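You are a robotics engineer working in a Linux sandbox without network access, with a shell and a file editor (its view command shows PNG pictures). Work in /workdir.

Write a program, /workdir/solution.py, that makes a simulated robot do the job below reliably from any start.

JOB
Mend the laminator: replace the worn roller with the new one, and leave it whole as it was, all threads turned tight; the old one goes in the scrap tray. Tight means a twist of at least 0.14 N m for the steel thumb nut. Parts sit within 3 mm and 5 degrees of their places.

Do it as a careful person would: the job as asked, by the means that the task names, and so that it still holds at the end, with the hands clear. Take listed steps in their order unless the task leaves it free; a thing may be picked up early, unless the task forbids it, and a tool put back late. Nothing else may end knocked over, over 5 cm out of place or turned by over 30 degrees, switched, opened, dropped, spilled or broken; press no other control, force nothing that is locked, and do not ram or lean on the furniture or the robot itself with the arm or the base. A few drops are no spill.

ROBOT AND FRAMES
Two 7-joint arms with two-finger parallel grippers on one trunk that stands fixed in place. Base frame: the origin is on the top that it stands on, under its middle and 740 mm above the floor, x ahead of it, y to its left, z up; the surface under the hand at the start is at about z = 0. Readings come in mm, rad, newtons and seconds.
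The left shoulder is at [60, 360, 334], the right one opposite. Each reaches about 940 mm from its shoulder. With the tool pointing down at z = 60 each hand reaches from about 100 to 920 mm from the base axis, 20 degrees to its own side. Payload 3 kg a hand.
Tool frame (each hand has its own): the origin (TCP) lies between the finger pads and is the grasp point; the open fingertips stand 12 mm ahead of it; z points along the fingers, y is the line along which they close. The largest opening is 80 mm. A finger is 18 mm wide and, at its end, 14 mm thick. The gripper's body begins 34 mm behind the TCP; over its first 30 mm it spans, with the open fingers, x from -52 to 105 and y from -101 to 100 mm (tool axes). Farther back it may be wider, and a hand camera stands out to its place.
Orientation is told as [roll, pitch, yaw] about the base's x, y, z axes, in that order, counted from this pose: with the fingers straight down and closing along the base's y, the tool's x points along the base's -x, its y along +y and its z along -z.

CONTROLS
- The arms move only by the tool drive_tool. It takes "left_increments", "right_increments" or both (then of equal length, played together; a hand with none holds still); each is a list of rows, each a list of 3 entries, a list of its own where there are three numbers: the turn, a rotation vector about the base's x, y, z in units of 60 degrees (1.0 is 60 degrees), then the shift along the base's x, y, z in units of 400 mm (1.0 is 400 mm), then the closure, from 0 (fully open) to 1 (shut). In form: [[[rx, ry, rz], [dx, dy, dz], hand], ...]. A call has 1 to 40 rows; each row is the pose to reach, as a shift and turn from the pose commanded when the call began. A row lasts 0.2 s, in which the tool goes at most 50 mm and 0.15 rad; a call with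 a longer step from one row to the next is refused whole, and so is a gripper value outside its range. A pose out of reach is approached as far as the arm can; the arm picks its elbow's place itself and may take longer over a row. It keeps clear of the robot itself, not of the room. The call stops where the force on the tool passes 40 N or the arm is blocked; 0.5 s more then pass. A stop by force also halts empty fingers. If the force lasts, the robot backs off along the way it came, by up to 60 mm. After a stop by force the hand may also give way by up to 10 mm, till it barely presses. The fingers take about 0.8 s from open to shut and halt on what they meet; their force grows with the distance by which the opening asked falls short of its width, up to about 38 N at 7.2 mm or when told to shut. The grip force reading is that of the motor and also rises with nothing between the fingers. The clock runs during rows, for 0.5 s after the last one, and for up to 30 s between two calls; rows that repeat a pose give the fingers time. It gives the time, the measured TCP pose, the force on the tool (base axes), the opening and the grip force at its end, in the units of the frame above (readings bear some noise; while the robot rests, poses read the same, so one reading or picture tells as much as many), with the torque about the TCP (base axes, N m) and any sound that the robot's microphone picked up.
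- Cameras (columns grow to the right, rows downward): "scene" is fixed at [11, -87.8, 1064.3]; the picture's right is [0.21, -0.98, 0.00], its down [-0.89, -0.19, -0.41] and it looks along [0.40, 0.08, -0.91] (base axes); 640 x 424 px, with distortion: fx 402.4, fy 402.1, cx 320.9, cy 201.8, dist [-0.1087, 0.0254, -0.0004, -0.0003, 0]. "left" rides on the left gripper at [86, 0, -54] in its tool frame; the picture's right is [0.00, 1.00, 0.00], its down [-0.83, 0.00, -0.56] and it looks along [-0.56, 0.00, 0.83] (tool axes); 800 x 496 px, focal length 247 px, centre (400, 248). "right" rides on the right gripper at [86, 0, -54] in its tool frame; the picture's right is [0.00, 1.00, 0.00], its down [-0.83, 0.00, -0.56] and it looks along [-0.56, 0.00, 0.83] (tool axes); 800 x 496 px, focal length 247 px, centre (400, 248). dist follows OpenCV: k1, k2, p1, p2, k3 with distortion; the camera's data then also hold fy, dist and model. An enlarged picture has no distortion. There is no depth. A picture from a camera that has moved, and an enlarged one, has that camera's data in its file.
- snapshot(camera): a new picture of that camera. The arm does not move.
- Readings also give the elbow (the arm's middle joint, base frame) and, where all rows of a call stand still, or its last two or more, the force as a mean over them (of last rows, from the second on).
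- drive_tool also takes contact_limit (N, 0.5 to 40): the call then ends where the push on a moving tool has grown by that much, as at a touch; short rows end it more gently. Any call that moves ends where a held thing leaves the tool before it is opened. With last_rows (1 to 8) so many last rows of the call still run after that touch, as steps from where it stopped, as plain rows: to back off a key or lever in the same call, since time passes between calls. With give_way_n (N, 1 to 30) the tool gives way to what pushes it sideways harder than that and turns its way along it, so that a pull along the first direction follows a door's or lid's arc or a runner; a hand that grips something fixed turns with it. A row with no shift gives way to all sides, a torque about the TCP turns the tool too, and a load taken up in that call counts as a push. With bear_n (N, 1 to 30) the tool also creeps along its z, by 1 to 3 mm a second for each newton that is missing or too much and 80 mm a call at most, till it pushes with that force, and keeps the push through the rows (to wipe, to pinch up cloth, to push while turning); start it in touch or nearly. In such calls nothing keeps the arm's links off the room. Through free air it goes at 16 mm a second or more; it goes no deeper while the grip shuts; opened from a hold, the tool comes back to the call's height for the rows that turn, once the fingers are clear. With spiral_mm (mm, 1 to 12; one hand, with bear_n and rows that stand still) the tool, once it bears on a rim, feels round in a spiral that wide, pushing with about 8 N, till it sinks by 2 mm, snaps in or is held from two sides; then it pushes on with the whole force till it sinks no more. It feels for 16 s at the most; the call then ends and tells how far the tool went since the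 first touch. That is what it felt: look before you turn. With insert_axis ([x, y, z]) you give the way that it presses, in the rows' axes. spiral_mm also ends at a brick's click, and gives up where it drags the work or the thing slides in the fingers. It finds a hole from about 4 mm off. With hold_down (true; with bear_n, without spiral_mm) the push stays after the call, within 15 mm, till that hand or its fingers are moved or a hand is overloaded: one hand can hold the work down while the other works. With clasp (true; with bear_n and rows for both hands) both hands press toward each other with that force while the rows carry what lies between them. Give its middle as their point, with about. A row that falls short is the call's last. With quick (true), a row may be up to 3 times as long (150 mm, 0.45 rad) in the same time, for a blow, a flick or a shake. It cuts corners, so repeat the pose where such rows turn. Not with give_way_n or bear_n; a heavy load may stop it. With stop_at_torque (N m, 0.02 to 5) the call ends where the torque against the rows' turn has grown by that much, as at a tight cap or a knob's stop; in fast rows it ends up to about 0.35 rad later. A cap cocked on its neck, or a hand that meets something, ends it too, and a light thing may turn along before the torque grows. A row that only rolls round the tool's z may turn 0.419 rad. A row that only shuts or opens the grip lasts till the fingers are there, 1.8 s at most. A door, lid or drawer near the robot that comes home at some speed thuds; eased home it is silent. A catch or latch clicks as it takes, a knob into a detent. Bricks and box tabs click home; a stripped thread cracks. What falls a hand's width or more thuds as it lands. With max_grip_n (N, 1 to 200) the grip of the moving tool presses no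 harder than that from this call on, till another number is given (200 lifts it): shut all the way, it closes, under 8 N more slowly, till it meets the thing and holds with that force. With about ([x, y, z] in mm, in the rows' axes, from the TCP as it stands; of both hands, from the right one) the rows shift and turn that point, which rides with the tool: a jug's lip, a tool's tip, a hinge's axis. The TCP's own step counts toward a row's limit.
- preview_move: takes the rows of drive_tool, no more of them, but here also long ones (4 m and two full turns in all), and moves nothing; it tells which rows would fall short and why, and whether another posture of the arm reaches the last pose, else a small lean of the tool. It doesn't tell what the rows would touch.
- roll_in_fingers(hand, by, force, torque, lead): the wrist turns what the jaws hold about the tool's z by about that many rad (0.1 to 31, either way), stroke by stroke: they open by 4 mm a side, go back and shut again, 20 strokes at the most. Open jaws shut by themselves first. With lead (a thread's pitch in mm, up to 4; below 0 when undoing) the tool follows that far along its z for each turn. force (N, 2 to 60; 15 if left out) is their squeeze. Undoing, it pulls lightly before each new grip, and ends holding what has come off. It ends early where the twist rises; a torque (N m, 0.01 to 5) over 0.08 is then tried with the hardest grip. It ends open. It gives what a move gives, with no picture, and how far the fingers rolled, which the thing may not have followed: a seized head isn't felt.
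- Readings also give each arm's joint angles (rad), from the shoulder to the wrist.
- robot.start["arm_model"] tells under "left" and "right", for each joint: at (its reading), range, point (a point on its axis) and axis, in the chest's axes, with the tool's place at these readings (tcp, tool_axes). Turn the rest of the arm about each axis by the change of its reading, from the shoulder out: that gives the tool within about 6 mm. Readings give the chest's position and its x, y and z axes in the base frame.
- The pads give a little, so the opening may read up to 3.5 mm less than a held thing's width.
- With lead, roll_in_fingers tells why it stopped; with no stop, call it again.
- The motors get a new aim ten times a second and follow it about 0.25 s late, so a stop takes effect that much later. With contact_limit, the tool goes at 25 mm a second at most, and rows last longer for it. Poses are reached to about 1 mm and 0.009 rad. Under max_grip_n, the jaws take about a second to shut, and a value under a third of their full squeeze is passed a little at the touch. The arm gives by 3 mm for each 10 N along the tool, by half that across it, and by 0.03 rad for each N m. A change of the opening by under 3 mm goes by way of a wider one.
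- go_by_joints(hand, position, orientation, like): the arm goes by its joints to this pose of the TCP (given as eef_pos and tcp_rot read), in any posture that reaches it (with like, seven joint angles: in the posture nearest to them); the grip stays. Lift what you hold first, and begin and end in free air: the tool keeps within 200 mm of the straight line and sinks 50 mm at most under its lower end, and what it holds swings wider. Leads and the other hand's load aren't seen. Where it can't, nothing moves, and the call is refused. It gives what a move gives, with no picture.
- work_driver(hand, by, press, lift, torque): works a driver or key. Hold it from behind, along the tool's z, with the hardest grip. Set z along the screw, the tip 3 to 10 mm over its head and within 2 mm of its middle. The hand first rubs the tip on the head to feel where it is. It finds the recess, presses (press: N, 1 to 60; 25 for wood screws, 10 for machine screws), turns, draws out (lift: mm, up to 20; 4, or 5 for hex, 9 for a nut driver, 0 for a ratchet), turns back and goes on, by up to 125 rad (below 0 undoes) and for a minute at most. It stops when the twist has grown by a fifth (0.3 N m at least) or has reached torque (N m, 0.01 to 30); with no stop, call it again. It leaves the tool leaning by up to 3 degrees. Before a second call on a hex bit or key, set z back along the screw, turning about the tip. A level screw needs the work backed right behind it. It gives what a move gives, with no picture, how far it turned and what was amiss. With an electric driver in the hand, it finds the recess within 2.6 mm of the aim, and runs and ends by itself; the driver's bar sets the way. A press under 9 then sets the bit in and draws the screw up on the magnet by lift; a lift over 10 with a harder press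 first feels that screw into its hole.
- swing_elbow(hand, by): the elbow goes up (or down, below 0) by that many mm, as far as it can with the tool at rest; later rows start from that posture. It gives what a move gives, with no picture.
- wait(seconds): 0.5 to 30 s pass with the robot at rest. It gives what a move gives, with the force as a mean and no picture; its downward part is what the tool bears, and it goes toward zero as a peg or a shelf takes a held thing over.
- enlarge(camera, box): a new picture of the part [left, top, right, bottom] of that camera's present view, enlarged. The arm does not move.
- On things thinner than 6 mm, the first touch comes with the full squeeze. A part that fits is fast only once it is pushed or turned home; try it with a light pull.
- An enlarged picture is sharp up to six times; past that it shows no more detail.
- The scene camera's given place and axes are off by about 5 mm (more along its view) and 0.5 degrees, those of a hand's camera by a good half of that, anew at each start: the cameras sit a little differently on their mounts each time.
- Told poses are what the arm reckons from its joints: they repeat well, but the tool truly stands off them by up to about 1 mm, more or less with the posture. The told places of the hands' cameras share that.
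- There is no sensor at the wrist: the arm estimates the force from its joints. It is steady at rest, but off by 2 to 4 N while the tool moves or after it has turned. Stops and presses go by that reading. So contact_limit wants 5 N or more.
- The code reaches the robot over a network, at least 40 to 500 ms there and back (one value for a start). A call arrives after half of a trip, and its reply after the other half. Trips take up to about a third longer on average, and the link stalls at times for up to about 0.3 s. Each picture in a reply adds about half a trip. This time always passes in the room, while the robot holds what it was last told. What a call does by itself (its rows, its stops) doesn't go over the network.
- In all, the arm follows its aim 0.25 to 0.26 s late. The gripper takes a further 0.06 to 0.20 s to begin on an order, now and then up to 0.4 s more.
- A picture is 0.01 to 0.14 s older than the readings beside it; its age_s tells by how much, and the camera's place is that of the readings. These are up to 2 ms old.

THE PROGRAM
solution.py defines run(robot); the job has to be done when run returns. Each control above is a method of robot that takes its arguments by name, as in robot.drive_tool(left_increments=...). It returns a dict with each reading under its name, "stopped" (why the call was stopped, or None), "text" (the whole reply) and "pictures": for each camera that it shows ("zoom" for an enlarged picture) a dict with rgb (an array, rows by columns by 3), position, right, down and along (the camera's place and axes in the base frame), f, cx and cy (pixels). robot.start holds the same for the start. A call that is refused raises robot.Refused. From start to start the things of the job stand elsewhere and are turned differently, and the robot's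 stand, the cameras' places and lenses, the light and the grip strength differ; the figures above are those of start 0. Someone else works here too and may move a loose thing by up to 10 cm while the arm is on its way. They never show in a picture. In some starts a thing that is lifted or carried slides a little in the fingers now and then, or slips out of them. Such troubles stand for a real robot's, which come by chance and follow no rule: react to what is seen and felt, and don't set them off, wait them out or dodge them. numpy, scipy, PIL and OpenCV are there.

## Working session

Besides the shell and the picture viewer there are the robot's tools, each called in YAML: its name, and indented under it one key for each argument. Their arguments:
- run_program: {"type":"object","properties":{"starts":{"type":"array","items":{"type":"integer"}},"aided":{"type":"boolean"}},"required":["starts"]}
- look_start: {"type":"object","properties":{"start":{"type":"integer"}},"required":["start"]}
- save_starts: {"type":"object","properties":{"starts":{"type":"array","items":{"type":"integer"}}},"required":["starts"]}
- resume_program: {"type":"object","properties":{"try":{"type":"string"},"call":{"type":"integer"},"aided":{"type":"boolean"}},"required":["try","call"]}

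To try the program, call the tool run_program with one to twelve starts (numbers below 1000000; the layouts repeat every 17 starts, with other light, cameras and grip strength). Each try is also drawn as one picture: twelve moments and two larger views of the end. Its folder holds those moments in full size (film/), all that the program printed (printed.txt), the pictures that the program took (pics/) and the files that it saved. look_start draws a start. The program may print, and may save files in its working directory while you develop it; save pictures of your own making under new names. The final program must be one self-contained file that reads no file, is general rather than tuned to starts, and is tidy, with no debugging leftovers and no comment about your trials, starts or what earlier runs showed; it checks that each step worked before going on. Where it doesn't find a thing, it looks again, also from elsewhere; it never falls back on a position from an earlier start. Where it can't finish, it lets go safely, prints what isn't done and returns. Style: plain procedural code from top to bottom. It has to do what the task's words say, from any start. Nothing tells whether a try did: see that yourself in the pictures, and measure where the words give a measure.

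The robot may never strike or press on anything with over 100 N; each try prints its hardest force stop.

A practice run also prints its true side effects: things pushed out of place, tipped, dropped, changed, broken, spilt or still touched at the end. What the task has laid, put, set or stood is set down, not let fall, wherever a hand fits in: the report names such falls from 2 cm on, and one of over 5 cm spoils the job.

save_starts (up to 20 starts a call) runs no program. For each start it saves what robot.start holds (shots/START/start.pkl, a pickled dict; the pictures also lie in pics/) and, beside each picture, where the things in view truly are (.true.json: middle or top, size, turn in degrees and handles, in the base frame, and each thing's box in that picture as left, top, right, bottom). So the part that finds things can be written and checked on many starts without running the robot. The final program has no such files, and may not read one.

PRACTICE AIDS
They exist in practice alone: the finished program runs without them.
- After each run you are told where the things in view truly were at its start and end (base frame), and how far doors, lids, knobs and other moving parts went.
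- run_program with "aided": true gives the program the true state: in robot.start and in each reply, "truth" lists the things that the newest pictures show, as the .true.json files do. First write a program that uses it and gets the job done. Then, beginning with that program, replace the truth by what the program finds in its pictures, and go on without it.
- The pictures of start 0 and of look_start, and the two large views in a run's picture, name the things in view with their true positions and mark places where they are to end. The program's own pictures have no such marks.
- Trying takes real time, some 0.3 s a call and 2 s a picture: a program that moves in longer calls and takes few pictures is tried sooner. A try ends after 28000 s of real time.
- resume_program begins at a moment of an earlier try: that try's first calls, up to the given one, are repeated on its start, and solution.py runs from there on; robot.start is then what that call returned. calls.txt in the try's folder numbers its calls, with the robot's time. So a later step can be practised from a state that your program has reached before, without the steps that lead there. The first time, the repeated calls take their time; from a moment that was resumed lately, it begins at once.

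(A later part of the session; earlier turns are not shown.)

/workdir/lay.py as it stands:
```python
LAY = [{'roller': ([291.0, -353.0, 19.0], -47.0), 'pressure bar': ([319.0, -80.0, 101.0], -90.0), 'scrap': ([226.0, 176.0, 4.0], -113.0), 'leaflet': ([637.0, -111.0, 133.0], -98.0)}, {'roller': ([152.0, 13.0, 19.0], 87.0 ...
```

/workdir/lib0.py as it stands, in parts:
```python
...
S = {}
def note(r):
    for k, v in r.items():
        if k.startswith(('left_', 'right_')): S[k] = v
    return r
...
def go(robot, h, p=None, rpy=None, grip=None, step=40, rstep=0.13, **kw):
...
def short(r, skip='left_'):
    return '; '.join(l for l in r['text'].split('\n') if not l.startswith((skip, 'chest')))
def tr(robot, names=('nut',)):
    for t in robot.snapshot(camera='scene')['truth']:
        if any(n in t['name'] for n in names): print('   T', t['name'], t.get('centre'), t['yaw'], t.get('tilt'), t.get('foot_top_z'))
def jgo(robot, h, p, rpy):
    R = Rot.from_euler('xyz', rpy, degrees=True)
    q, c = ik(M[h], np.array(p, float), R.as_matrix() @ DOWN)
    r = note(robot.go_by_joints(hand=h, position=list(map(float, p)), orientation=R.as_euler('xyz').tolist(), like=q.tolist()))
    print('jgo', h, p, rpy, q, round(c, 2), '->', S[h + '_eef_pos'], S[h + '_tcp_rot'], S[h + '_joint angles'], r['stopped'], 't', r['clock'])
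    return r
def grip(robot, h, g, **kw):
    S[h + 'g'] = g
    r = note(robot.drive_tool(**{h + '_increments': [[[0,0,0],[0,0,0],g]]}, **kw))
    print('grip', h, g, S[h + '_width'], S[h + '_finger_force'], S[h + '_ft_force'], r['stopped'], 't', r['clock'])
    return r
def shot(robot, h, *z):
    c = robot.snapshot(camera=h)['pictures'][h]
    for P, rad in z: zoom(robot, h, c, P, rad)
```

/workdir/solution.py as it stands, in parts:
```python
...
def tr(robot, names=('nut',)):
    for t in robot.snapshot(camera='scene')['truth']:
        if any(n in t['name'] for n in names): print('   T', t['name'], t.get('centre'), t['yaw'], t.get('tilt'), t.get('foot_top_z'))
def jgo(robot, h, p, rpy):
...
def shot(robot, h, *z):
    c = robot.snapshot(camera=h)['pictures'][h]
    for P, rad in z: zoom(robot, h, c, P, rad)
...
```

run_program:
  starts: [0]
  aided: true

```text
start 0: the program ran to its end; ended at 10 s after 41 calls; force stops 0; side effects: none; picture: runs/006_start0/film.png
truly, at the start (base frame, mm): roller middle [291.0, -353.0, 19.0], turned -47.0 degrees; pressure bar middle [319.0, -80.0, 101.0], turned -90.0 degrees; steel thumb nut middle [319.0, 18.0, 117.0], turned -90.0 degrees; steel thumb nut middle [319.0, -178.0, 117.0], turned -90.0 degrees; worn roller middle [319.0, -80.0, 75.0], turned -90.0 degrees; scrap top [226.0, 176.0, 4.0], turned -113.0 degrees; leaflet middle [637.0, -111.0, 133.0], turned -98.0 degrees
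truly, at the end (base frame, mm): roller middle [291.0, -353.0, 19.0], turned -47.0 degrees; pressure bar middle [319.0, -80.0, 101.0], turned -90.0 degrees; steel thumb nut middle [319.0, 18.0, 117.0], turned -90.0 degrees; steel thumb nut middle [319.0, -178.0, 117.0], turned -90.0 degrees; worn roller middle [319.0, -80.0, 75.0], turned -90.0 degrees; scrap top [226.0, 176.0, 4.0], turned -113.0 degrees; leaflet middle [637.0, -111.0, 133.0], turned -98.0 degrees
row is in reach
7 [434.0, -286.0, 19.0] 381 231.0 every row is in reach
7 [434.0, -286.0, 19.0] 381 -129.0 every row is in reach
8 [422.0, -224.0, 19.0] 387 50.0 every row is in reach
8 [422.0, -224.0, 19.0] 387 230.0 every row is in reach
8 [422.0, -224.0, 19.0] 387 -130.0 every row is in reach
9 [228.0, -471.0, 19.0] 201 -40.0 right hand would fall short: row 2, 3 (row 2: joint 2, 4 at its end (1 is at the shoulder); short by 63.0 mm and 0.0 rad; no clear posture reaches the last pose from here; it does with the tool turned by [-0.017, 0.262, 0.0] rad about the base axes)
9 [228.0, -471.0, 19.0] 201 140.0 right hand would fall short: row 2, 3 (row 2: the arm would meet the robot's body; short by 75.0 mm and 0.0 rad; another posture of the arm reaches the last pose)
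10 [295.0, -401.0, 19.0] 239 -83.0 right hand would fall short: row 2, 3 (row 2: the arm would meet the robot's body; short by 24.0 mm and 0.0 rad; another posture of the arm reaches the last pose)
10 [295.0, -401.0, 19.0] 239 97.0 right hand would fall short: row 2, 3 (row 2: the arm would meet the robot's body; short by 17.0 mm and 0.0 rad; another posture of the arm reaches the last pose)
11 [197.0, -73.0, 19.0] 318 -74.0 every row is in reach
11 [197.0, -73.0, 19.0] 318 106.0 every row is in reach
12 [212.0, -525.0, 19.0] 224 18.0 right hand would fall short: row 2, 3 (row 2: joint 2, 4 at its end (1 is at the shoulder); short by 57.0 mm and 0.0 rad; another posture of the arm reaches the last pose)
12 [212.0, -525.0, 19.0] 224 198.0 right hand would fall short: row 2, 3 (row 2: the arm would meet the robot's body; short by 80.0 mm and 0.0 rad; another posture of the arm reaches the last pose)
12 [212.0, -525.0, 19.0] 224 -162.0 right hand would fall short: row 2, 3 (row 2: joint 2, 4 at its end (1 is at the shoulder); short by 57.0 mm and 0.0 rad; another posture of the arm reaches the last pose)
13 [382.0, -363.0, 19.0] 322 -20.0 every row is in reach
13 [382.0, -363.0, 19.0] 322 160.0 every row is in reach
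14 [298.0, -491.0, 19.0] 272 -45.0 every row is in reach
14 [298.0, -491.0, 19.0] 272 135.0 right hand would fall short: row 3 (row 3: joint 1, 7 at its end (1 is at the shoulder); short by 29.0 mm and 0.0 rad; another posture of the arm reaches the last pose)
15 [341.0, -396.0, 19.0] 283 -58.0 every row is in reach
15 [341.0, -396.0, 19.0] 283 122.0 every row is in reach
16 [340.0, -419.0, 19.0] 286 -50.0 every row is in reach
16 [340.0, -419.0, 19.0] 286 130.0 every row is in reach
```

```bash
cd /workdir; cat $(ls -d runs/* | tail -1)/printed.txt | sed 's/right hand would fall short/SHORT/; s/another posture of the arm/OTHER/'
```

```text
go left [450. 420. 380.] -> [450.9, 420.2, 380.1] [0.0, 0.002, 0.0] F [-1.0, 1.8, 1.1] w 79.9 0.0 None t 3.4
go right [ 450. -360.  250.] -> [449.4, -359.5, 250.4] [0.0, -0.002, -0.002] F [0.9, 0.8, -2.1] w 79.9 0.1 None t 5.0
0 [291.0, -353.0, 19.0] 231 -47.0 SHORT: row 2, 3 (row 2: the arm would meet the robot's body; short by 27.0 mm and 0.0 rad; OTHER reaches the last pose)
0 [291.0, -353.0, 19.0] 231 133.0 SHORT: row 2, 3 (row 2: the arm would meet the robot's body; short by 23.0 mm and 0.0 rad; OTHER reaches the last pose)
1 [152.0, 13.0, 19.0] 384 87.0 every row is in reach
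1 [152.0, 13.0, 19.0] 384 -93.0 SHORT: row 2, 3 (row 2: the arm would meet the robot's body; short by 35.0 mm and 0.0 rad; OTHER reaches the last pose)
2 [162.0, -67.0, 19.0] 310 85.0 every row is in reach
2 [162.0, -67.0, 19.0] 310 -95.0 SHORT: row 3 (row 3: the arm would meet the robot's body; short by 66.0 mm and 0.0 rad; OTHER reaches the last pose)
3 [305.0, -397.0, 19.0] 248 -18.0 SHORT: row 2, 3 (row 2: the arm would meet the robot's body; short by 15.0 mm and 0.0 rad; OTHER reaches the last pose)
3 [305.0, -397.0, 19.0] 248 162.0 SHORT: row 2, 3 (row 2: the arm would meet the robot's body; short by 9.0 mm and 0.0 rad; OTHER reaches the last pose)
3 [305.0, -397.0, 19.0] 248 -198.0 SHORT: row 1, 2, 3 (row 1: joint 2, 7 at its end (1 is at the shoulder); short by 1.0 mm and 0.401 rad; OTHER reaches the last pose)
4 [113.0, -184.0, 19.0] 184 -59.0 SHORT: row 2, 3 (row 2: joint 2, 4 at its end (1 is at the shoulder); short by 181.0 mm and 0.0 rad; OTHER reaches the last pose)
4 [113.0, -184.0, 19.0] 184 121.0 SHORT: row 2, 3 (row 2: the arm would meet the robot's body; short by 192.0 mm and 0.0 rad; OTHER reaches the last pose)
5 [324.0, -496.0, 19.0] 297 79.0 every row is in reach
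5 [324.0, -496.0, 19.0] 297 259.0 SHORT: row 2, 3 (row 2: joint 2, 7 at its end (1 is at the shoulder); short by 145.0 mm and 0.0 rad; OTHER reaches the last pose)
5 [324.0, -496.0, 19.0] 297 -101.0 every row is in reach
6 [449.0, -271.0, 19.0] 399 -38.0 every row is in reach
6 [449.0, -271.0, 19.0] 399 142.0 every row is in reach
7 [434.0, -286.0, 19.0] 381 51.0 every row is in reach
7 [434.0, -286.0, 19.0] 381 231.0 every row is in reach
7 [434.0, -286.0, 19.0] 381 -129.0 every row is in reach
8 [422.0, -224.0, 19.0] 387 50.0 every row is in reach
8 [422.0, -224.0, 19.0] 387 230.0 every row is in reach
8 [422.0, -224.0, 19.0] 387 -130.0 every row is in reach
9 [228.0, -471.0, 19.0] 201 -40.0 SHORT: row 2, 3 (row 2: joint 2, 4 at its end (1 is at the shoulder); short by 63.0 mm and 0.0 rad; no clear posture reaches the last pose from here; it does with the tool turned by [-0.017, 0.262, 0.0] rad about the base axes)
9 [228.0, -471.0, 19.0] 201 140.0 SHORT: row 2, 3 (row 2: the arm would meet the robot's body; short by 75.0 mm and 0.0 rad; OTHER reaches the last pose)
10 [295.0, -401.0, 19.0] 239 -83.0 SHORT: row 2, 3 (row 2: the arm would meet the robot's body; short by 24.0 mm and 0.0 rad; OTHER reaches the last pose)
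10 [295.0, -401.0, 19.0] 239 97.0 SHORT: row 2, 3 (row 2: the arm would meet the robot's body; short by 17.0 mm and 0.0 rad; OTHER reaches the last pose)
11 [197.0, -73.0, 19.0] 318 -74.0 every row is in reach
11 [197.0, -73.0, 19.0] 318 106.0 every row is in reach
12 [212.0, -525.0, 19.0] 224 18.0 SHORT: row 2, 3 (row 2: joint 2, 4 at its end (1 is at the shoulder); short by 57.0 mm and 0.0 rad; OTHER reaches the last pose)
12 [212.0, -525.0, 19.0] 224 198.0 SHORT: row 2, 3 (row 2: the arm would meet the robot's body; short by 80.0 mm and 0.0 rad; OTHER reaches the last pose)
12 [212.0, -525.0, 19.0] 224 -162.0 SHORT: row 2, 3 (row 2: joint 2, 4 at its end (1 is at the shoulder); short by 57.0 mm and 0.0 rad; OTHER reaches the last pose)
13 [382.0, -363.0, 19.0] 322 -20.0 every row is in reach
13 [382.0, -363.0, 19.0] 322 160.0 every row is in reach
14 [298.0, -491.0, 19.0] 272 -45.0 every row is in reach
14 [298.0, -491.0, 19.0] 272 135.0 SHORT: row 3 (row 3: joint 1, 7 at its end (1 is at the shoulder); short by 29.0 mm and 0.0 rad; OTHER reaches the last pose)
15 [341.0, -396.0, 19.0] 283 -58.0 every row is in reach
15 [341.0, -396.0, 19.0] 283 122.0 every row is in reach
16 [340.0, -419.0, 19.0] 286 -50.0 every row is in reach
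16 [340.0, -419.0, 19.0] 286 130.0 every row is in reach
```

```bash
cd /workdir; cat kin.py m0.py lib0.py > solution.py; cat >> solution.py <<'EOF'
def run(robot):
    r = note(robot.wait(seconds=0.5)); S['rightg'] = 1.0
    go(robot, 'right', [319, 18, 200], step=20)
    r = note(robot.swing_elbow(hand='right', by=200)); print(short(r))
    go(robot, 'right', [430, -250, 200], [0,0,0])
    r = note(robot.swing_elbow(hand='right', by=200)); print(short(r))
    shot(robot, 'right', ([430,-250,195], 40))
    go(robot, 'right', [430, -250, 25], [0,0,0])
    r = go(robot, 'right', [430, -250, 10], [0,0,0], contact_limit=6); print(short(r))
    grip(robot, 'right', 0.4)
    go(robot, 'right', [430, -250, 70], [0,0,0])
    shot(robot, 'right', ([430,-250,10], 40))
    tr(robot)
    go(robot, 'right', [430, -250, 300], [0,0,0])
    go(robot, 'right', [420, -420, 620], [0,0,0])
    print(S['right_joint angles'])
    jgo(robot, 'left', [319, -178, 250], [0,0,-30])
    go(robot, 'left', [319, -178, 170], [0,0,-30], grip=0.4)
    go(robot, 'left', [319, -178, 123], [0,0,-30], step=15)
    for i in range(5):
        r = note(robot.roll_in_fingers(hand='left', by=-31, force=20, lead=-1.25)); print(short(r, 'right_'))
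        if r['stopped']: break
    S['leftg'] = 1.0
    go(robot, 'left', [319, -178, 200], step=20)
    r = note(robot.swing_elbow(hand='left', by=200)); print(short(r, 'right_'))
    go(robot, 'left', [200, -130, 200], [0,0,-90])
    go(robot, 'left', [200, -130, 25], [0,0,-90])
    r = go(robot, 'left', [200, -130, 10], [0,0,-90], contact_limit=6); print(short(r, 'right_'))
    grip(robot, 'left', 0.4)
    go(robot, 'left', [200, -130, 220], [0,0,-90])
    tr(robot)
    go(robot, 'left', [319, -80, 200], [0,0,-90])
    shot(robot, 'left', ([319,18,108], 35), ([319,-178,108], 35))
    go(robot, 'left', [319, -80, 108.5], [0,0,-90], step=15)
    grip(robot, 'left', 1.0, max_grip_n=200)
    shot(robot, 'left')
    go(robot, 'left', [319, -80, 140], [0,0,-90], step=8)
    shot(robot, 'left', ([319,-178,120], 35))
    r = robot.wait(seconds=1); print(short(r, 'right_'))
    tr(robot, ['bar'])
EOF
```

```text
(no output)
```

resume_program:
  try: "004_start0"
  call: 29
  aided: true

```text
start 0: the program crashed; ended at 234 s after 17 calls; force stops 0; side effects: none; picture: runs/007_start0/film.png
truly, at the start (base frame, mm): roller middle [291.0, -353.0, 19.0], turned -47.0 degrees; pressure bar middle [319.0, -80.0, 101.0], turned -90.0 degrees; steel thumb nut middle [319.0, 18.0, 117.0], turned -90.0 degrees; steel thumb nut middle [319.0, -178.0, 117.0], turned -90.0 degrees; worn roller middle [319.0, -80.0, 75.0], turned -90.0 degrees; scrap top [226.0, 176.0, 4.0], turned -113.0 degrees; leaflet middle [637.0, -111.0, 133.0], turned -98.0 degrees
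truly, at the end (base frame, mm): roller middle [291.0, -353.0, 19.0], turned -47.0 degrees; pressure bar middle [319.0, -80.0, 101.0], turned -90.0 degrees; steel thumb nut middle [383.0, -55.0, 11.0], turned -161.0 degrees; steel thumb nut middle [319.0, -178.0, 117.0], turned -90.0 degrees; worn roller middle [319.0, -80.0, 75.0], turned -90.0 degrees; scrap top [226.0, 176.0, 4.0], turned -113.0 degrees; leaflet middle [637.0, -111.0, 133.0], turned -98.0 degrees; scrap tray middle [226.0, 176.0, 18.0], turned -113.0 degrees
rce: 30.1; right_joint angles: [-0.754, 1.721, 1.794, 2.508, -1.489, 1.831, -3.639]; right_elbow: [345.0, -517.0, 304.9]; right hand out of reach, approached as far as the arm can: row 1
go right [ 430. -250.   25.] -> [346.9, -52.7, 199.7] [0.005, -0.011, -0.897] F [0.8, -0.1, 2.0] w 28.6 30.1 None t 227.9
go right [ 430. -250.   10.] -> [346.3, -53.8, 199.5] [0.005, -0.009, -0.897] F [-1.1, 0.5, -0.2] w 28.6 29.8 None t 228.7
clock: 228.7; right_eef_pos: [346.3, -53.8, 199.5]; right_tcp_rot: [0.005, -0.009, -0.897]; right_ft_force: [-1.1, 0.5, -0.2]; right_wrist_torque: [0.03, -0.09, -0.08]; right_width: 28.6; right_finger_force: 29.8; right_joint angles: [-0.759, 1.723, 1.791, 2.513, -1.492, 1.829, -3.641]; right_elbow: [344.0, -518.0, 303.9]; right hand out of reach, approached as far as the arm can: row 1 (row 1: joint 2, 7 at its end (1 is at the shoulder); short by 35.0 mm and 0.105 rad); right joints allow a turn about the tool's z of: [5.76, 0.0]
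grip right 0.4 47.5 0.0 [-2.3, 0.9, -0.1] None t 229.8
go right [ 430. -250.   70.] -> [346.1, -54.1, 198.5] [0.005, -0.009, -0.888] F [-2.2, 1.2, 0.1] w 47.5 0.0 None t 230.6
   T steel thumb nut [383.0, -55.0, 11.0] -161.0 22 [-4.0, 26.0]
   T steel thumb nut [319.0, -178.0, 117.0] -90.0 0 [108.0, 125.0]
go right [ 430. -250.  300.] -> [345.0, -55.0, 199.3] [0.002, -0.017, -0.888] F [-2.1, 0.8, 0.5] w 47.5 0.1 None t 232.1
go right [ 420. -420.  620.] -> [344.7, -57.3, 202.2] [0.002, -0.017, -0.888] F [-0.3, 1.0, -0.7] w 47.5 0.1 None t 232.9
[-0.763, 1.714, 1.799, 2.519, -1.478, 1.834, -3.646]
Traceback (most recent call last):
  File "solution.py", line 98, in run
    jgo(robot, 'left', [319, -178, 250], [0,0,-30])
    ~~~^^^^^^^^^^^^^^^^^^^^^^^^^^^^^^^^^^^^^^^^^^^^
  File "solution.py", line 71, in jgo
    r = note(robot.go_by_joints(hand=h, position=list(map(float, p)), orientation=R.as_euler('xyz').tolist(), like=q.tolist()))
             ~~~~~~~~~~~~~~~~~~^^^^^^^^^^^^^^^^^^^^^^^^^^^^^^^^^^^^^^^^^^^^^^^^^^^^^^^^^^^^^^^^^^^^^^^^^^^^^^^^^^^^^^^^^^^^^^^
Refused: it found no way there; nothing moved
```

```bash
cd /workdir; R=$(ls -d runs/* | tail -1); echo $R; cut -c1-520 $R/printed.txt | sed 's/left_//g; s/right_//g'; tail -1 $R/calls.txt; ls $R/pics | grep png | tr '\n' ' '
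```

```text
runs/007_start0
go right [319.  18. 200.] -> [319.0, 18.0, 200.8] [0.01, -0.009, -1.206] F [0.8, -1.0, 1.1] w 28.6 29.9 None t 222.7
clock: 224.0; eef_pos: [318.6, 18.3, 200.4]; tcp_rot: [0.01, -0.009, -1.208]; ft_force: [0.4, 0.1, 1.8]; wrist_torque: [0.04, 0.15, -0.15]; width: 28.6; finger_force: 29.7; joint angles: [-0.707, 0.492, 1.663, 2.477, -0.702, 0.843, -3.599]; elbow: [222.0, -390.0, 616.1]; right hand out of reach, approached as far as the arm can: row 1
go right [ 430. -250.  200.] -> [347.0, -52.7, 200.8] [0.005, -0.011, -0.897] F [0.2, -0.4, 1.5] w 28.6 29.7 None t 225.8
clock: 226.7; eef_pos: [346.9, -52.6, 200.9]; tcp_rot: [0.005, -0.011, -0.897]; ft_force: [0.7, -0.3, 1.9]; wrist_torque: [0.14, 0.16, -0.05]; width: 28.6; finger_force: 30.1; joint angles: [-0.754, 1.721, 1.794, 2.508, -1.489, 1.831, -3.639]; elbow: [345.0, -517.0, 304.9]; right hand out of reach, approached as far as the arm can: row 1
go right [ 430. -250.   25.] -> [346.9, -52.7, 199.7] [0.005, -0.011, -0.897] F [0.8, -0.1, 2.0] w 28.6 30.1 None t 227.9
go right [ 430. -250.   10.] -> [346.3, -53.8, 199.5] [0.005, -0.009, -0.897] F [-1.1, 0.5, -0.2] w 28.6 29.8 None t 228.7
clock: 228.7; eef_pos: [346.3, -53.8, 199.5]; tcp_rot: [0.005, -0.009, -0.897]; ft_force: [-1.1, 0.5, -0.2]; wrist_torque: [0.03, -0.09, -0.08]; width: 28.6; finger_force: 29.8; joint angles: [-0.759, 1.723, 1.791, 2.513, -1.492, 1.829, -3.641]; elbow: [344.0, -518.0, 303.9]; right hand out of reach, approached as far as the arm can: row 1 (row 1: joint 2, 7 at its end (1 is at the shoulder); short by 35.0 mm and 0.105 rad); right joints allow a turn about the tool's 
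grip right 0.4 47.5 0.0 [-2.3, 0.9, -0.1] None t 229.8
go right [ 430. -250.   70.] -> [346.1, -54.1, 198.5] [0.005, -0.009, -0.888] F [-2.2, 1.2, 0.1] w 47.5 0.0 None t 230.6
   T steel thumb nut [383.0, -55.0, 11.0] -161.0 22 [-4.0, 26.0]
   T steel thumb nut [319.0, -178.0, 117.0] -90.0 0 [108.0, 125.0]
go right [ 430. -250.  300.] -> [345.0, -55.0, 199.3] [0.002, -0.017, -0.888] F [-2.1, 0.8, 0.5] w 47.5 0.1 None t 232.1
go right [ 420. -420.  620.] -> [344.7, -57.3, 202.2] [0.002, -0.017, -0.888] F [-0.3, 1.0, -0.7] w 47.5 0.1 None t 232.9
[-0.763, 1.714, 1.799, 2.519, -1.478, 1.834, -3.646]
Traceback (most recent call last):
  File "solution.py", line 98, in run
    jgo(robot, 'left', [319, -178, 250], [0,0,-30])
    ~~~^^^^^^^^^^^^^^^^^^^^^^^^^^^^^^^^^^^^^^^^^^^^
  File "solution.py", line 71, in jgo
    r = note(robot.go_by_joints(hand=h, position=list(map(float, p)), orientation=R.as_euler('xyz').tolist(), like=q.tolist()))
             ~~~~~~~~~~~~~~~~~~^^^^^^^^^^^^^^^^^^^^^^^^^^^^^^^^^^^^^^^^^^^^^^^^^^^^^^^^^^^^^^^^^^^^^^^^^^^^^^^^^^^^^^^^^^^^^^^
Refused: it found no way there; nothing moved
45 232.9 s drive_tool
045_right.png 046_zoom.png 051_right.png 052_zoom.png 053_scene.png 
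```

```bash
mkdir -p /workdir/src; cd /workdir; cat > src/arm.py <<'EOF'
import numpy as np, cv2
from scipy.spatial.transform import Rotation as Rot
np.set_printoptions(suppress=True, precision=2, linewidth=160)
DOWN = np.diag([-1.0, 1.0, -1.0])
UPPER = np.array([82.5, 0.0, 316.0])
FORE = np.array([-82.5, 0.0, 384.0])
HAND = np.array([-88.0, 0.0, 207.0])
S = {'left': {'grip': 0.0}, 'right': {'grip': 0.0}}

class Trouble(Exception):
    pass

def rot_y(a):
    c, s, o = np.cos(a), np.sin(a), np.zeros_like(a, float)
    return np.moveaxis(np.array([[c, o, s], [o, o + 1, o], [-s, o, c]]), (0, 1), (-2, -1))

def rot_z(a):
    c, s, o = np.cos(a), np.sin(a), np.zeros_like(a, float)
    return np.moveaxis(np.array([[c, -s, o], [s, c, o], [o, o, o + 1]]), (0, 1), (-2, -1))

def turn(v):
    return Rot.from_rotvec(v).as_matrix()

def turn_of(R):
    return Rot.from_matrix(R).as_rotvec()

def tool_axes(yaw, lean=0.0):
    return rot_z(yaw) @ DOWN @ rot_y(lean)

def note(reply):
    for hand in ('left', 'right'):
        if hand + '_eef_pos' in reply:
            S[hand].update(p=np.array(reply[hand + '_eef_pos'], float),
                           R=Rot.from_euler('xyz', reply[hand + '_tcp_rot']).as_matrix() @ DOWN,
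                           q=np.array(reply[hand + '_joint angles'], float), width=reply[hand + '_width'],
                           force=np.array(reply.get(hand + '_mean force', reply[hand + '_ft_force']), float))
    return reply

def read_arms(start):
    note(start)
    for hand, model in start['arm_model'].items():
        side = np.sign(model['axis'][0][2])
        S[hand].update(shoulder=np.add(start['chest position'], model['point'][0]),
                       signs=np.array([side, 1, side, 1, side, 1, -side]), range=np.array(model['range']).T)

def forward(hand, q):
    a = np.moveaxis(q * S[hand]['signs'], -1, 0)
    R3 = rot_z(a[0]) @ rot_y(a[1]) @ rot_z(a[2])
    R4 = R3 @ rot_y(a[3])
    R6 = R4 @ rot_z(a[4]) @ rot_y(a[5])
    elbow = S[hand]['shoulder'] + R3 @ UPPER
    wrist = elbow + R4 @ FORE
    return wrist + R6 @ HAND, R6 @ rot_z(a[6]), elbow, wrist

def postures(hand, p, R):
    arm = S[hand]
    q7 = np.tile(np.linspace(*arm['range'][:, 6], 144), 4)
    swivel, flip = np.repeat([1, 1, -1, -1], 144), np.repeat([1, -1, 1, -1], 144)
    a7 = q7 * arm['signs'][6]
    R6 = R @ rot_z(-a7)
    d = p - R6 @ HAND - arm['shoulder']
    lu, lf = np.linalg.norm(UPPER), np.linalg.norm(FORE)
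    with np.errstate(invalid='ignore'):
        a4 = np.arccos(((d ** 2).sum(1) - lu ** 2 - lf ** 2) / (2 * lu * lf)) + np.arcsin(UPPER[0] / lu) - np.arcsin(FORE[0] / lf)
        v = rot_y(-a4) @ UPPER + FORE
        dx, dz = (d * R6[:, :, 0]).sum(1), (d * R6[:, :, 2]).sum(1)
        a6 = np.arctan2(-dx, dz) + swivel * np.arccos(v[:, 2] / np.hypot(dx, dz))
    R5 = R6 @ rot_y(-a6)
    e = np.einsum('nij,ni->nj', R5, d) * np.sign(v[:, :1])
    a5 = -np.arctan2(e[:, 1], e[:, 0])
    R3 = R5 @ rot_z(-a5) @ rot_y(-a4)
    a1 = np.arctan2(flip * R3[:, 1, 2], flip * R3[:, 0, 2])
    a2 = flip * np.arccos(np.clip(R3[:, 2, 2], -1, 1))
    a3 = np.arctan2(flip * R3[:, 2, 1], -flip * R3[:, 2, 0])
    q = np.stack([a1, a2, a3, a4, a5, (a6 + 2) % (2 * np.pi) - 2, a7], 1) * arm['signs']
    return q[((q >= arm['range'][0]) & (q <= arm['range'][1])).all(1)]

def gap_to_segment(points, a, b):
    ab = b - a
    t = np.clip(((points - a) * ab).sum(-1) / (ab * ab).sum(-1), 0, 1)
    return np.linalg.norm(points - a - t[..., None] * ab, axis=-1)

BALLS = np.array([[0, 0, -240, 48], [0, 0, -125, 50], [0, 75, -62, 34], [0, -75, -62, 34], [86, 0, -54, 26]], float)

def clearance(hand, q):
    p, R, elbow, wrist = forward(hand, q)
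    sh = S[hand]['shoulder']
    balls = np.concatenate([p[:, None] + BALLS[:, :3] @ R.transpose(0, 2, 1), wrist[:, None], (wrist + elbow)[:, None] / 2], 1)
    radii = np.r_[BALLS[:, 3], 65, 55]
    axle = 65 * rot_z(q[:, 0] * S[hand]['signs'][0])[:, None, :, 1]
    other = sh * [1, -1, 1]
    gaps = [gap_to_segment(balls, sh * [1, 1, 0], sh) - 80, gap_to_segment(balls, sh - axle, sh + axle) - 62,
            gap_to_segment(balls, other * [1, 1, 0], other) - 90,
            gap_to_segment(balls, np.zeros(3), np.array([-20, 0, 1000.0])) - 40,
            gap_to_segment(balls, np.array([0, 0, 110.0]), np.array([50, 0, 110.0])) - 35]
    return (np.min(gaps, 0) - radii).min(1), elbow

def awkwardness(hand, q):
    arm = S[hand]
    room = np.minimum(q - arm['range'][0], arm['range'][1] - q)
    gap, elbow = clearance(hand, q)
    outward = np.abs(elbow[:, 1]) - np.abs(arm['shoulder'][1])
    return ((np.maximum(0, 1 - room / [.5, .4, .5, .25, .5, .3, .6]) ** 2).sum(1) * 3 + (np.maximum(0, 50 - gap) / 25) ** 2
            + 0.3 * q[:, 2] ** 2 + 0.1 * q[:, 4] ** 2 + (np.maximum(0, 560 - elbow[:, 2]) / 80) ** 2
            + (np.maximum(0, outward - 100) / 50) ** 2)

def settle(hand, q, p, R):
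    lo, hi = S[hand]['range']
    for _ in range(25):
        P, Q = forward(hand, q + np.vstack([np.zeros(7), 1e-4 * np.eye(7)]))[:2]
        err = np.hstack([(p - P) / 300, turn_of(R @ Q.transpose(0, 2, 1))])
        if np.abs(err[0]).max() < 2e-4:
            return q
        give = np.clip(np.minimum(q - lo, hi - q) / 0.25, 0.02, 1)
        J = (err[0] - err[1:]).T / 1e-4 * give
        step = give * (J.T @ np.linalg.solve(J @ J.T + 1e-4 * np.eye(6), err[0]))
        q = np.clip(q + step * min(1, 0.3 / np.abs(step).max()), lo + 0.02, hi - 0.02)
    return None
EOF
cat > t1.py <<'EOF'
exec(open('src/arm.py').read())
import pickle,time
from lay import LAY
d=pickle.load(open('shots/0/start.pkl','rb')); read_arms(d)
for h in S: print(forward(h,S[h]['q'])[0],S[h]['p'],turn_of(forward(h,S[h]['q'])[1]@S[h]['R'].T))
for h in S:
    q=postures(h,S[h]['p'],S[h]['R']); P,R,_,_=forward(h,q); print(len(q),np.abs(P-S[h]['p']).max(),np.abs(R-S[h]['R']).max(), np.abs(q-S[h]['q']).max(1).min())
for s,L in enumerate(LAY):
    p,yaw=L['roller']; p=np.array(p)
    for h in S:
      for y in (yaw,yaw+180):
        out=[]
        for z in (19,170):
            q=postures(h,p*[1,1,0]+[0,0,z],tool_axes(np.radians(y),np.radians(0)))
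            if len(q):
                c=awkwardness(h,q);i=c.argmin(); g,e=clearance(h,q[i:i+1]); out.append(f'{c[i]:.1f} {q[i]} gap {g[0]:.0f} el {e[0].round()}')
        if out and (s in (0,3,4,9,10,12,14)): print(s,h,y,' | '.join(out))
EOF
python3 t1.py
```

```text
[672.65 112.77 406.72] [673.3 113.7 407.1] [-0.   -0.   -0.81]
[ 513.06 -368.71  410.  ] [ 513.3 -369.   410.1] [ 0.   -0.   -0.03]
61 3.979039320256561e-13 5.749627755444665e-16 0.6919909090909093
96 2.8421709430404007e-13 4.635888937887611e-16 0.07205860808408199
0 left -47.0 3.3 [ 1.25  1.07  0.02  1.21 -0.02  0.86 -0.45] gap 58 el [160.  59. 414.] | 0.7 [ 1.24  0.81  0.02  1.27 -0.02  1.06 -0.45] gap 58 el [150.  89. 492.]
0 left 133.0 4.8 [ 1.53  1.12 -0.41  1.2   0.47  0.91 -3.37] gap 50 el [105.  44. 403.] | 2.0 [ 1.61  0.89 -0.54  1.25  0.46  1.12 -3.37] gap 54 el [ 89.  68. 478.]
0 right -47.0 0.5 [-0.18  0.32 -0.1   2.8  -2.14 -0.04 -2.69] gap 68 el [ 233. -400.  608.]
0 right 133.0 0.5 [ 0.25  0.32  0.1   2.8   2.14 -0.04 -2.17] gap 68 el [ 230. -309.  608.]
3 left 162.0 12.7 [ 1.09  1.4   0.45  0.65 -0.48  1.16  2.08] gap 79 el [178.  56. 313.] | 6.6 [ 1.01  1.14  0.58  0.79 -0.54  1.32  2.04] gap 86 el [191.  69. 403.]
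3 left 342.0 9.0 [ 1.28  1.36 -0.06  0.67  0.07  1.12 -0.93] gap 48 el [158.  49. 320.] | 3.3 [ 1.29  1.07 -0.06  0.81  0.06  1.27 -0.93] gap 48 el [154.  57. 414.]
3 right 162.0 0.4 [-0.31  0.32 -0.16  2.8  -1.94 -0.05  1.36] gap 102 el [ 225. -427.  608.]
3 right 342.0 0.4 [-0.    0.32  0.17  2.8   1.95 -0.06  1.48] gap 58 el [ 238. -347.  607.]
4 left -59.0 2.1 [ 1.38  0.58  0.08  2.19 -0.11  0.38 -0.53] gap 14 el [ 99. 121. 553.] | 2.1 [ 1.47  0.23  0.01  2.23 -0.    0.68 -0.45] gap 14 el [ 75. 208. 623.]
4 left 121.0 5.1 [ 1.4   0.58  0.06  2.19 -0.09  0.37 -3.65] gap 14 el [ 95. 121. 553.] | 4.4 [ 1.54  0.23 -0.07  2.23  0.03  0.68 -3.57] gap 14 el [ 70. 208. 623.]
4 right -59.0 2.2 [ 1.7   0.3  -0.09  2.88  2.43  0.04 -0.2 ] gap 24 el [  46. -190.  612.] | 8.0 [ 0.61 -0.31  0.53  2.86 -2.85 -0.57  1.24] gap 24 el [  11. -343.  656.]
4 right 121.0 2.2 [ 0.87  0.3   0.09  2.88 -2.45  0.04 -1.29] gap 24 el [ 165. -225.  612.]
9 right 140.0 0.7 [-0.28  0.31 -0.    2.83  2.39  0.   -1.17] gap 71 el [ 227. -408.  610.] | 6.8 [-1.34 -0.27  0.63  2.8  -2.85 -0.58  0.28] gap 56 el [ 103. -330.  656.]
9 right 320.0 3.7 [-0.86  0.31 -0.01  2.83 -2.42 -0.01 -2.25] gap 10 el [ 173. -494.  610.] | 12.3 [ 0.18 -0.27 -0.63  2.8   2.85 -0.58 -3.65] gap 10 el [  49. -412.  656.]
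10 left -83.0 9.4 [ 1.3   1.37 -0.06  0.64  0.07  1.13  0.2 ] gap 44 el [154.  48. 316.] | 3.5 [ 1.3   1.08 -0.06  0.8   0.06  1.27  0.2 ] gap 44 el [150.  56. 412.]
10 left 97.0 9.4 [ 1.27  1.37  0.01  0.64 -0.01  1.13 -2.97] gap 44 el [157.  48. 316.] | 3.5 [ 1.27  1.07  0.01  0.8  -0.01  1.27 -2.97] gap 44 el [154.  57. 412.]
10 right -83.0 0.4 [-0.37  0.32 -0.12  2.8  -2.05 -0.04 -3.01] gap 54 el [ 221. -434.  608.]
10 right 97.0 0.4 [ 0.03  0.32  0.12  2.8   2.05 -0.04 -2.69] gap 54 el [ 237. -345.  608.]
12 right 18.0 0.6 [-0.67  0.33  0.12  2.78  2.33 -0.05 -3.09] gap 45 el [ 207. -464.  606.]
12 right 198.0 0.5 [-0.6   0.32  0.08  2.8   2.22 -0.03 -0.08] gap 45 el [ 210. -455.  608.]
14 right 135.0 0.4 [-0.48  0.32  0.29  2.84  1.51 -0.09 -2.21] gap 95 el [ 225. -421.  609.] | 3.6 [-1.32 -0.96  1.12  3.03  1.05  1.02 -2.73] gap 36 el [  73. -110.  544.]
14 right 315.0 0.3 [-0.25  0.31  0.07  2.83  1.56 -0.02  0.96] gap 85 el [ 230. -398.  610.] | 3.6 [-1.35 -1.    1.15  3.02  1.08  1.06  0.44] gap 36 el [  78. -101.  532.]
```

```bash
cd /workdir; sed -i 's/signs=np.array(\[side, 1, side, 1, side, 1, -side\])/signs=np.array([side, 1, side, 1, side, 1, side])/' src/arm.py; cat > t1.py <<'EOF'
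exec(open('src/arm.py').read())
import pickle,time
from lay import LAY
d=pickle.load(open('shots/0/start.pkl','rb')); read_arms(d)
for h in S: print(forward(h,S[h]['q'])[0],S[h]['p'],turn_of(forward(h,S[h]['q'])[1]@S[h]['R'].T))
for lean in (0,10,20):
  print('lean',lean,'  r:',*[f'{r:5d}' for r in range(160,380,20)])
  for z in (20,50,80,110,140,170,200,250,300):
    out=[]
    for r in range(160,380,20):
        q=postures('right',np.array([60+r,-360,z]),tool_axes(np.pi/2*0+np.pi,np.radians(lean)))
        out.append(f'{awkwardness("right",q).min():5.1f}' if len(q) else '   - ')
    print(f'z {z:3d}     ',*out)
print(tool_axes(np.pi,0.3))
EOF
python3 t1.py
```

```text
[672.65 112.77 406.72] [673.3 113.7 407.1] [-0. -0. -0.]
[ 513.06 -368.71  410.  ] [ 513.3 -369.   410.1] [ 0. -0.  0.]
lean 0   r:   160   180   200   220   240   260   280   300   320   340   360
z  20        2.6   1.2   0.7   0.5   0.4   0.4   0.3   0.2   0.1   0.1   0.0
z  50        3.1   1.5   0.9   0.7   0.6   0.7   0.7   0.8   0.5   0.2   0.1
z  80        9.5   4.0   1.6   1.1   1.1   1.2   1.5   1.8   1.2   0.7   0.2
z 110        7.4   5.5   3.1   2.2   2.4   2.5   2.8   2.3   1.5   0.8   0.3
z 140        6.5   5.0   3.9   3.7   4.0   4.5   4.7   2.4   1.4   0.8   0.2
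z 170         -    7.1   6.7    -     -   20.6   4.4   2.3   1.3   0.6   0.2
z 200         -     -     -     -     -   12.4   3.1   1.9   1.0   0.4   0.1
z 250         -     -     -   29.5  10.6   2.8   1.8   1.0   0.4   0.1   0.0
z 300         -   19.9   5.9   2.7   1.7   1.0   0.5   0.2   0.0   0.0   0.0
lean 10   r:   160   180   200   220   240   260   280   300   320   340   360
z  20       11.0   6.5   3.5   1.7   0.9   0.7   0.6   0.6   0.5   0.4   0.2
z  50       17.9   9.6   4.9   2.3   1.0   0.6   0.5   0.5   0.4   0.3   0.2
z  80         -    6.8   3.5   2.3   1.0   0.7   0.6   0.6   0.6   0.5   0.3
z 110         -    6.8   4.0   2.6   1.8   1.2   1.2   1.1   1.0   1.1   1.0
z 140         -    6.4   4.0   2.5   1.6   1.4   1.6   1.9   2.1   1.7   1.0
z 170       10.9   6.5   4.5   3.3   2.8   2.7   2.9   3.1   3.0   1.8   1.0
z 200         -     -    6.6   5.5   5.0   4.8   5.0   5.2   2.9   1.7   0.9
z 250         -     -     -     -     -     -   10.5   3.1   1.9   1.0   0.5
z 300         -     -     -     -   15.1   3.4   2.2   1.4   0.7   0.3   0.1
lean 20   r:   160   180   200   220   240   260   280   300   320   340   360
z  20         -     -   11.8   7.7   4.7   2.5   1.4   1.0   0.8   0.8   0.7
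z  50         -     -   17.7  11.3   7.2   4.0   1.8   1.0   0.8   0.8   0.7
z  80         -     -     -   10.1   7.8   4.9   2.5   1.1   0.9   0.7   0.6
z 110         -     -     -    7.0   3.7   2.0   1.3   1.1   1.1   0.6   0.5
z 140         -     -     -    6.2   3.1   1.7   1.0   0.6   0.6   0.7   1.0
z 170         -     -    9.3   4.8   2.5   1.5   0.9   0.7   0.8   0.9   1.2
z 200         -     -    7.2   4.5   3.0   2.1   1.7   1.6   1.6   1.7   1.9
z 250         -     -     -     -     -    6.0   5.1   4.7   4.5   2.9   1.7
z 300         -     -     -     -     -     -   22.5   6.8   2.6   1.6   0.9
[[ 0.96 -0.    0.3 ]
 [-0.   -1.   -0.  ]
 [ 0.3   0.   -0.96]]
```

```bash
cd /workdir; cat > src/move.py <<'EOF'
def floor_at(p):
    if 'frame' not in S:
        return 300.0
    mid, axes = S['frame']
    away = gap_to_segment(p[:2], (mid - 110 * axes[:, 0])[:2], (mid + 110 * axes[:, 0])[:2])
    return float(np.clip(290 - away, 90, 165))

def off_shoulder(hand, p, radius):
    d = (p - S[hand]['shoulder']) * [1, 1, 0]
    return p + d * max(0, radius / np.linalg.norm(d) - 1)

def porch(hand, p):
    out = off_shoulder(hand, p, 320)
    if 'frame' in S:
        out[0] = min(out[0], max(S['frame'][0][0] + 60, 380))
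    return out

def route(hand, p1, R1, spin):
    p0, R0 = S[hand]['p'], S[hand]['R']
    corners = [p0, p1] if np.linalg.norm((p1 - p0)[:2]) < 110 and abs(p1[2] - p0[2]) < 90 else [p0, porch(hand, p0), porch(hand, p1), p1]
    marks = np.r_[0, np.cumsum(np.linalg.norm(np.diff(corners, axis=0), axis=1) + 1e-3)]
    rest = turn_of(rot_z(-spin) @ R1 @ R0.T)
    n = int(max(3, marks[-1] / 45, abs(spin) / 0.3, np.linalg.norm(rest) / 0.12)) + 1
    poses = []
    for s in np.arange(1, n) / n:
        p = np.array([np.interp(s * marks[-1], marks, c) for c in np.transpose(corners)])
        if len(corners) == 4 and marks[1] < s * marks[-1] < marks[2]:
            p = off_shoulder(hand, p, 320)
        p[2] = max(p[2], min(floor_at(p), max(p0[2], p1[2], 165)))
        poses.append((p, rot_z(s * spin) @ turn(s * rest) @ R0))
    return poses + [(p1, R1)]

def best_chain(hand, poses):
    layers, links, cost = [S[hand]['q'][None]], [], np.zeros(1)
    for k, (p, R) in enumerate(poses):
        q = postures(hand, p, R)
        if not len(q):
            return np.inf, None
        step = (q[:, None] - layers[-1][None]) * [1, 1, 1, 1, .8, .8, .5]
        total = cost + 6 * (step ** 2).sum(2)
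        links.append(total.argmin(1))
        cost = total.min(1) + awkwardness(hand, q) * (2 if k >= len(poses) - 2 else 0.3)
        layers.append(q)
    i, chain = cost.argmin(), []
    for q, link in zip(layers[:0:-1], links[::-1]):
        chain.insert(0, q[i])
        i = link[i]
    return cost.min(), chain

def yaw_of(R):
    return np.arctan2(-R[0, 1], R[1, 1])

def plan(hand, p, R, below=None):
    spin = (yaw_of(R) - yaw_of(S[hand]['R']) + np.pi) % (2 * np.pi) - np.pi
    extra = [] if below is None else [((p + below) / 2, R), (below, R)]
    best = (np.inf, None)
    for way in (spin, spin - np.copysign(2 * np.pi, spin)):
        poses = route(hand, p, R, way)
        cost, chain = best_chain(hand, poses + extra)
        if cost < best[0]:
            best = (cost, chain[:len(poses)])
    return best

def stray(hand, q0, chain):
    line = forward(hand, q0 + np.linspace(0, 1, 25)[:, None] * (chain[-1] - q0))
    want = forward(hand, np.array([q0] + chain))
    off = np.min([gap_to_segment(line[0], a, b + 1e-6) for a, b in zip(want[0], want[0][1:])], 0)
    lean = np.arccos(np.clip(line[1][:, :, 2] @ want[1][:, :, 2].T, -1, 1)).min(1)
    return max(off.max(), 80 * lean.max())

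def travel(robot, hand, p, R, below=None):
    cost, chain = plan(hand, p, R, below)
    if chain is None:
        raise Trouble('no way')
    print('travel', hand, p, round(np.degrees(yaw_of(R))), 'cost %.1f' % cost, len(chain))
    while chain:
        n = max([1] + [k for k in range(2, len(chain) + 1) if stray(hand, S[hand]['q'], chain[:k]) < 14])
        q = chain[n - 1]
        P, Q = forward(hand, q)[:2]
        st = stray(hand, S[hand]['q'], chain[:n]); q0 = S[hand]['q']
        chain = chain[n:]
        try:
            r = note(robot.go_by_joints(hand=hand, position=P.tolist(), orientation=Rot.from_matrix(Q @ DOWN).as_euler('xyz').tolist(), like=q.tolist()))
        except robot.Refused as e:
            print('   REFUSED', e, P, q, 'from', q0, st); continue
        print('   hop', n, P, 'err', S[hand]['p'] - P, q, 'dq %.2f' % np.abs(S[hand]['q'] - q).max(), 'stray %.0f' % st, r['stopped'], r['clock'])

def glide(robot, hand, p=None, R=None, step=25.0, **options):
    arm = S[hand]
    shift = np.zeros(3) if p is None else p - arm['p']
    spin = np.zeros(3) if R is None else turn_of(R @ arm['R'].T)
    n = int(min(40, max(1, np.ceil(np.linalg.norm(shift) / step), np.ceil(np.linalg.norm(spin) / 0.12))))
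    rows = [[(spin * k / n / (np.pi / 3)).tolist(), (shift * k / n / 400).tolist(), arm['grip']] for k in range(1, n + 1)]
    r = note(robot.drive_tool(**{hand + '_increments': rows}, **options))
    print('glide', hand, p, '->', arm['p'], 'rot', np.degrees(turn_of(arm['R'] @ R.T)) if R is not None else '', 'F', arm['force'], 'w', arm['width'], arm['q'], r['stopped'], [v for k, v in r.items() if 'reach' in k], r['clock'])
    return r

def jaws(robot, hand, width, **options):
    S[hand]['grip'] = float(np.clip(1 - width / 80, 0, 1))
    return glide(robot, hand, **options)
EOF
cat > src/dbg.py <<'EOF'
def short(r, skip='left_'):
    return '; '.join(l for l in r['text'].split('\n') if not l.startswith((skip, 'chest'))).replace('left_','').replace('right_','')
def tr(robot, names=('nut',), cam='scene'):
    for t in robot.snapshot(camera=cam)['truth']:
        if any(n in t['name'] for n in names): print('   T', t['name'], t.get('centre'), t['yaw'], t.get('tilt'), t.get('foot_top_z'))
def proj(c, P):
    d = np.asarray(P, float) - c['position']
    z = d @ c['along']
    return np.stack([c['cx'] + c['f'] * (d @ c['right']) / z, c['cy'] + c['f'] * (d @ c['down']) / z], -1)
def shot(robot, h, *zz):
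    c = robot.snapshot(camera=h)['pictures'][h]
    for P, rad in zz:
        u = proj(c, P); r = rad * c['f'] / np.linalg.norm(np.array(P) - c['position'])
        box = [int(max(0, u[0] - r)), int(max(0, u[1] - r * .62)), int(min(c['rgb'].shape[1], u[0] + r)), int(min(c['rgb'].shape[0], u[1] + r * .62))]
        try: robot.enlarge(camera=h, box=box)
        except robot.Refused as e: print(e)
A = lambda *a: np.array(a, float)
rad = np.radians
EOF
cat src/arm.py src/move.py src/dbg.py lay.py > solution.py; cat >> solution.py <<'EOF'
def run(robot):
    read_arms(robot.start)
    S['frame'] = (A(319,-80,0), rot_z(rad(90)))
    travel(robot, 'left', A(400, 420, 600), tool_axes(0))
    for s in (9, 12, 10, 4):
        p, yaw = LAY[s]['roller']; p = A(*p) + [0,0,3]
        if s == 10: p = A(291,-353,22); yaw = -47
        hov = A(p[0], p[1], floor_at(p))
        opts = [(plan('right', hov, tool_axes(rad(yaw+f), 0.14), p)[0], f) for f in (0, 180)]
        print(s, opts)
        R = tool_axes(rad(yaw + min(opts)[1]), 0.14)
        travel(robot, 'right', hov, R, p)
        glide(robot, 'right', p, R, step=15)
        robot.snapshot(camera='scene')
        glide(robot, 'right', hov, R, step=15)
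        opts = [(plan('right', A(319,-80,170), tool_axes(rad(90+f), 0.14), A(319,-80,78))[0], f) for f in (0, 180)]
        travel(robot, 'right', A(319,-80,170), tool_axes(rad(90 + min(opts)[1]), 0.14), A(319,-80,78))
    R = S['right']['R']; p = S['right']['p'].copy()
    for d in ([.5,0,0],[.5,0,0],[.5,0,0],[-.5,0,0],[-.5,0,0],[-.5,0,0],[0,1,0],[0,-1,0],[0,0,1],[0,0,-1],[0,0,0],[0,0,0]):
        glide(robot, 'right', S['right']['p'] + d, R)
EOF
```

```text
(no output)
```

run_program:
  starts: [0]
  aided: true

```text
start 0: the program ran to its end; ended at 111 s after 70 calls; force stops 0; side effects: none; picture: runs/008_start0/film.png
truly, at the start (base frame, mm): roller middle [291.0, -353.0, 19.0], turned -47.0 degrees; pressure bar middle [319.0, -80.0, 101.0], turned -90.0 degrees; steel thumb nut middle [319.0, 18.0, 117.0], turned -90.0 degrees; steel thumb nut middle [319.0, -178.0, 117.0], turned -90.0 degrees; worn roller middle [319.0, -80.0, 75.0], turned -90.0 degrees; scrap top [226.0, 176.0, 4.0], turned -113.0 degrees; leaflet middle [637.0, -111.0, 133.0], turned -98.0 degrees
truly, at the end (base frame, mm): roller middle [291.0, -353.0, 19.0], turned -47.0 degrees; pressure bar middle [319.0, -80.0, 101.0], turned -90.0 degrees; steel thumb nut middle [319.0, 18.0, 117.0], turned -90.0 degrees; steel thumb nut middle [319.0, -178.0, 117.0], turned -90.0 degrees; worn roller middle [319.0, -80.0, 75.0], turned -90.0 degrees; scrap top [226.0, 176.0, 4.0], turned -113.0 degrees; scrap tray middle [226.0, 176.0, 18.0], turned -113.0 degrees; leaflet middle [637.0, -111.0, 133.0], turned -98.0 degrees
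4 -2.35 -0.53  1.52] dq 0.02 stray 1 None 94.2
   hop 1 [ 136.5  -107.41  107.5 ] err [ 0.   -0.09 -0.1 ] [ 2.22 -0.48 -1.18  3.01 -0.96  0.68 -0.  ] dq 0.06 stray 60 None 97.2
   hop 1 [148.2  -68.82 119.2 ] err [ 0.2   0.32 -0.4 ] [ 2.19 -0.32 -1.04  2.91 -0.67  0.61 -0.12] dq 0.05 stray 1 None 98.3
   hop 2 [210.86 -63.   165.  ] err [0.34 0.3  0.2 ] [ 1.81 -0.36 -0.75  2.83 -0.49  0.75 -0.28] dq 0.06 stray 9 None 99.9
   hop 3 [319. -80. 170.] err [ 0.2 -0.3  0. ] [ 1.29 -0.16 -0.46  2.7  -0.25  0.71 -0.53] dq 0.04 stray 7 None 101.5
glide right [319.7 -80.3 170. ] -> [319.8 -79.7 170.2] rot [ 0.06 -0.06  0.12] F [-0.7  0.1  1.9] w 79.9 [ 1.25 -0.16 -0.42  2.7  -0.24  0.71 -0.54] None [] 102.3
glide right [320.3 -79.7 170.2] -> [319.8 -79.7 170.2] rot [ 0.06 -0.06  0.12] F [-0.8 -0.3  1.9] w 79.9 [ 1.25 -0.16 -0.42  2.7  -0.24  0.71 -0.54] None [] 103.2
glide right [320.3 -79.7 170.2] -> [319.8 -79.7 170.2] rot [ 0.06 -0.06 -0.39] F [-1.3  1.   2.4] w 79.9 [ 1.25 -0.16 -0.42  2.7  -0.24  0.71 -0.53] None [] 104.0
glide right [319.3 -79.7 170.2] -> [319.8 -79.7 170.1] rot [ 0.06 -0.06  0.12] F [-1.1  1.7  3. ] w 79.9 [ 1.25 -0.16 -0.42  2.7  -0.24  0.71 -0.54] None [] 104.9
glide right [319.3 -79.7 170.1] -> [319.8 -79.7 170.1] rot [ 0.06 -0.06  0.12] F [-1.   1.5  3.4] w 79.9 [ 1.25 -0.16 -0.42  2.7  -0.24  0.71 -0.54] None [] 105.7
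glide right [319.3 -79.7 170.1] -> [318.9 -80.1 170.1] rot [ 0.06 -0.06  0.12] F [-0.3  1.3  3.5] w 79.9 [ 1.25 -0.16 -0.42  2.7  -0.24  0.71 -0.54] None [] 106.5
glide right [318.9 -79.1 170.1] -> [318.7 -79.2 169.7] rot [-0.06  0.45 -0.47] F [-0.6  0.   3.2] w 79.9 [ 1.26 -0.16 -0.42  2.69 -0.23  0.72 -0.54] None [] 107.3
glide right [318.7 -80.2 169.7] -> [318.9 -79.8 170.2] rot [-0.34 -0.23  0.15] F [-1.1 -0.5  3. ] w 79.9 [ 1.25 -0.16 -0.41  2.69 -0.25  0.72 -0.53] None [] 108.1
glide right [318.9 -79.8 171.2] -> [318.8 -80.  171.3] rot [ 0.11 -0.06  0.12] F [-0.5 -0.9  2.5] w 79.9 [ 1.25 -0.17 -0.42  2.7  -0.24  0.72 -0.54] None [] 109.0
glide right [318.8 -80.  170.3] -> [318.9 -80.1 170. ] rot [ 0.06 -0.06  0.12] F [-1.9 -0.2  3.9] w 79.9 [ 1.25 -0.16 -0.42  2.7  -0.24  0.71 -0.54] None [] 109.8
glide right [318.9 -80.1 170. ] -> [318.9 -80.  170.1] rot [ 0.11 -0.06  0.12] F [-1.8 -0.3  4.2] w 79.9 [ 1.25 -0.16 -0.42  2.7  -0.24  0.71 -0.54] None [] 110.6
glide right [318.9 -80.  170.1] -> [318.9 -80.1 170. ] rot [-0.06  0.4  -0.4 ] F [-1.6 -0.3  4. ] w 79.9 [ 1.25 -0.16 -0.42  2.69 -0.23  0.72 -0.54] None [] 111.4
```

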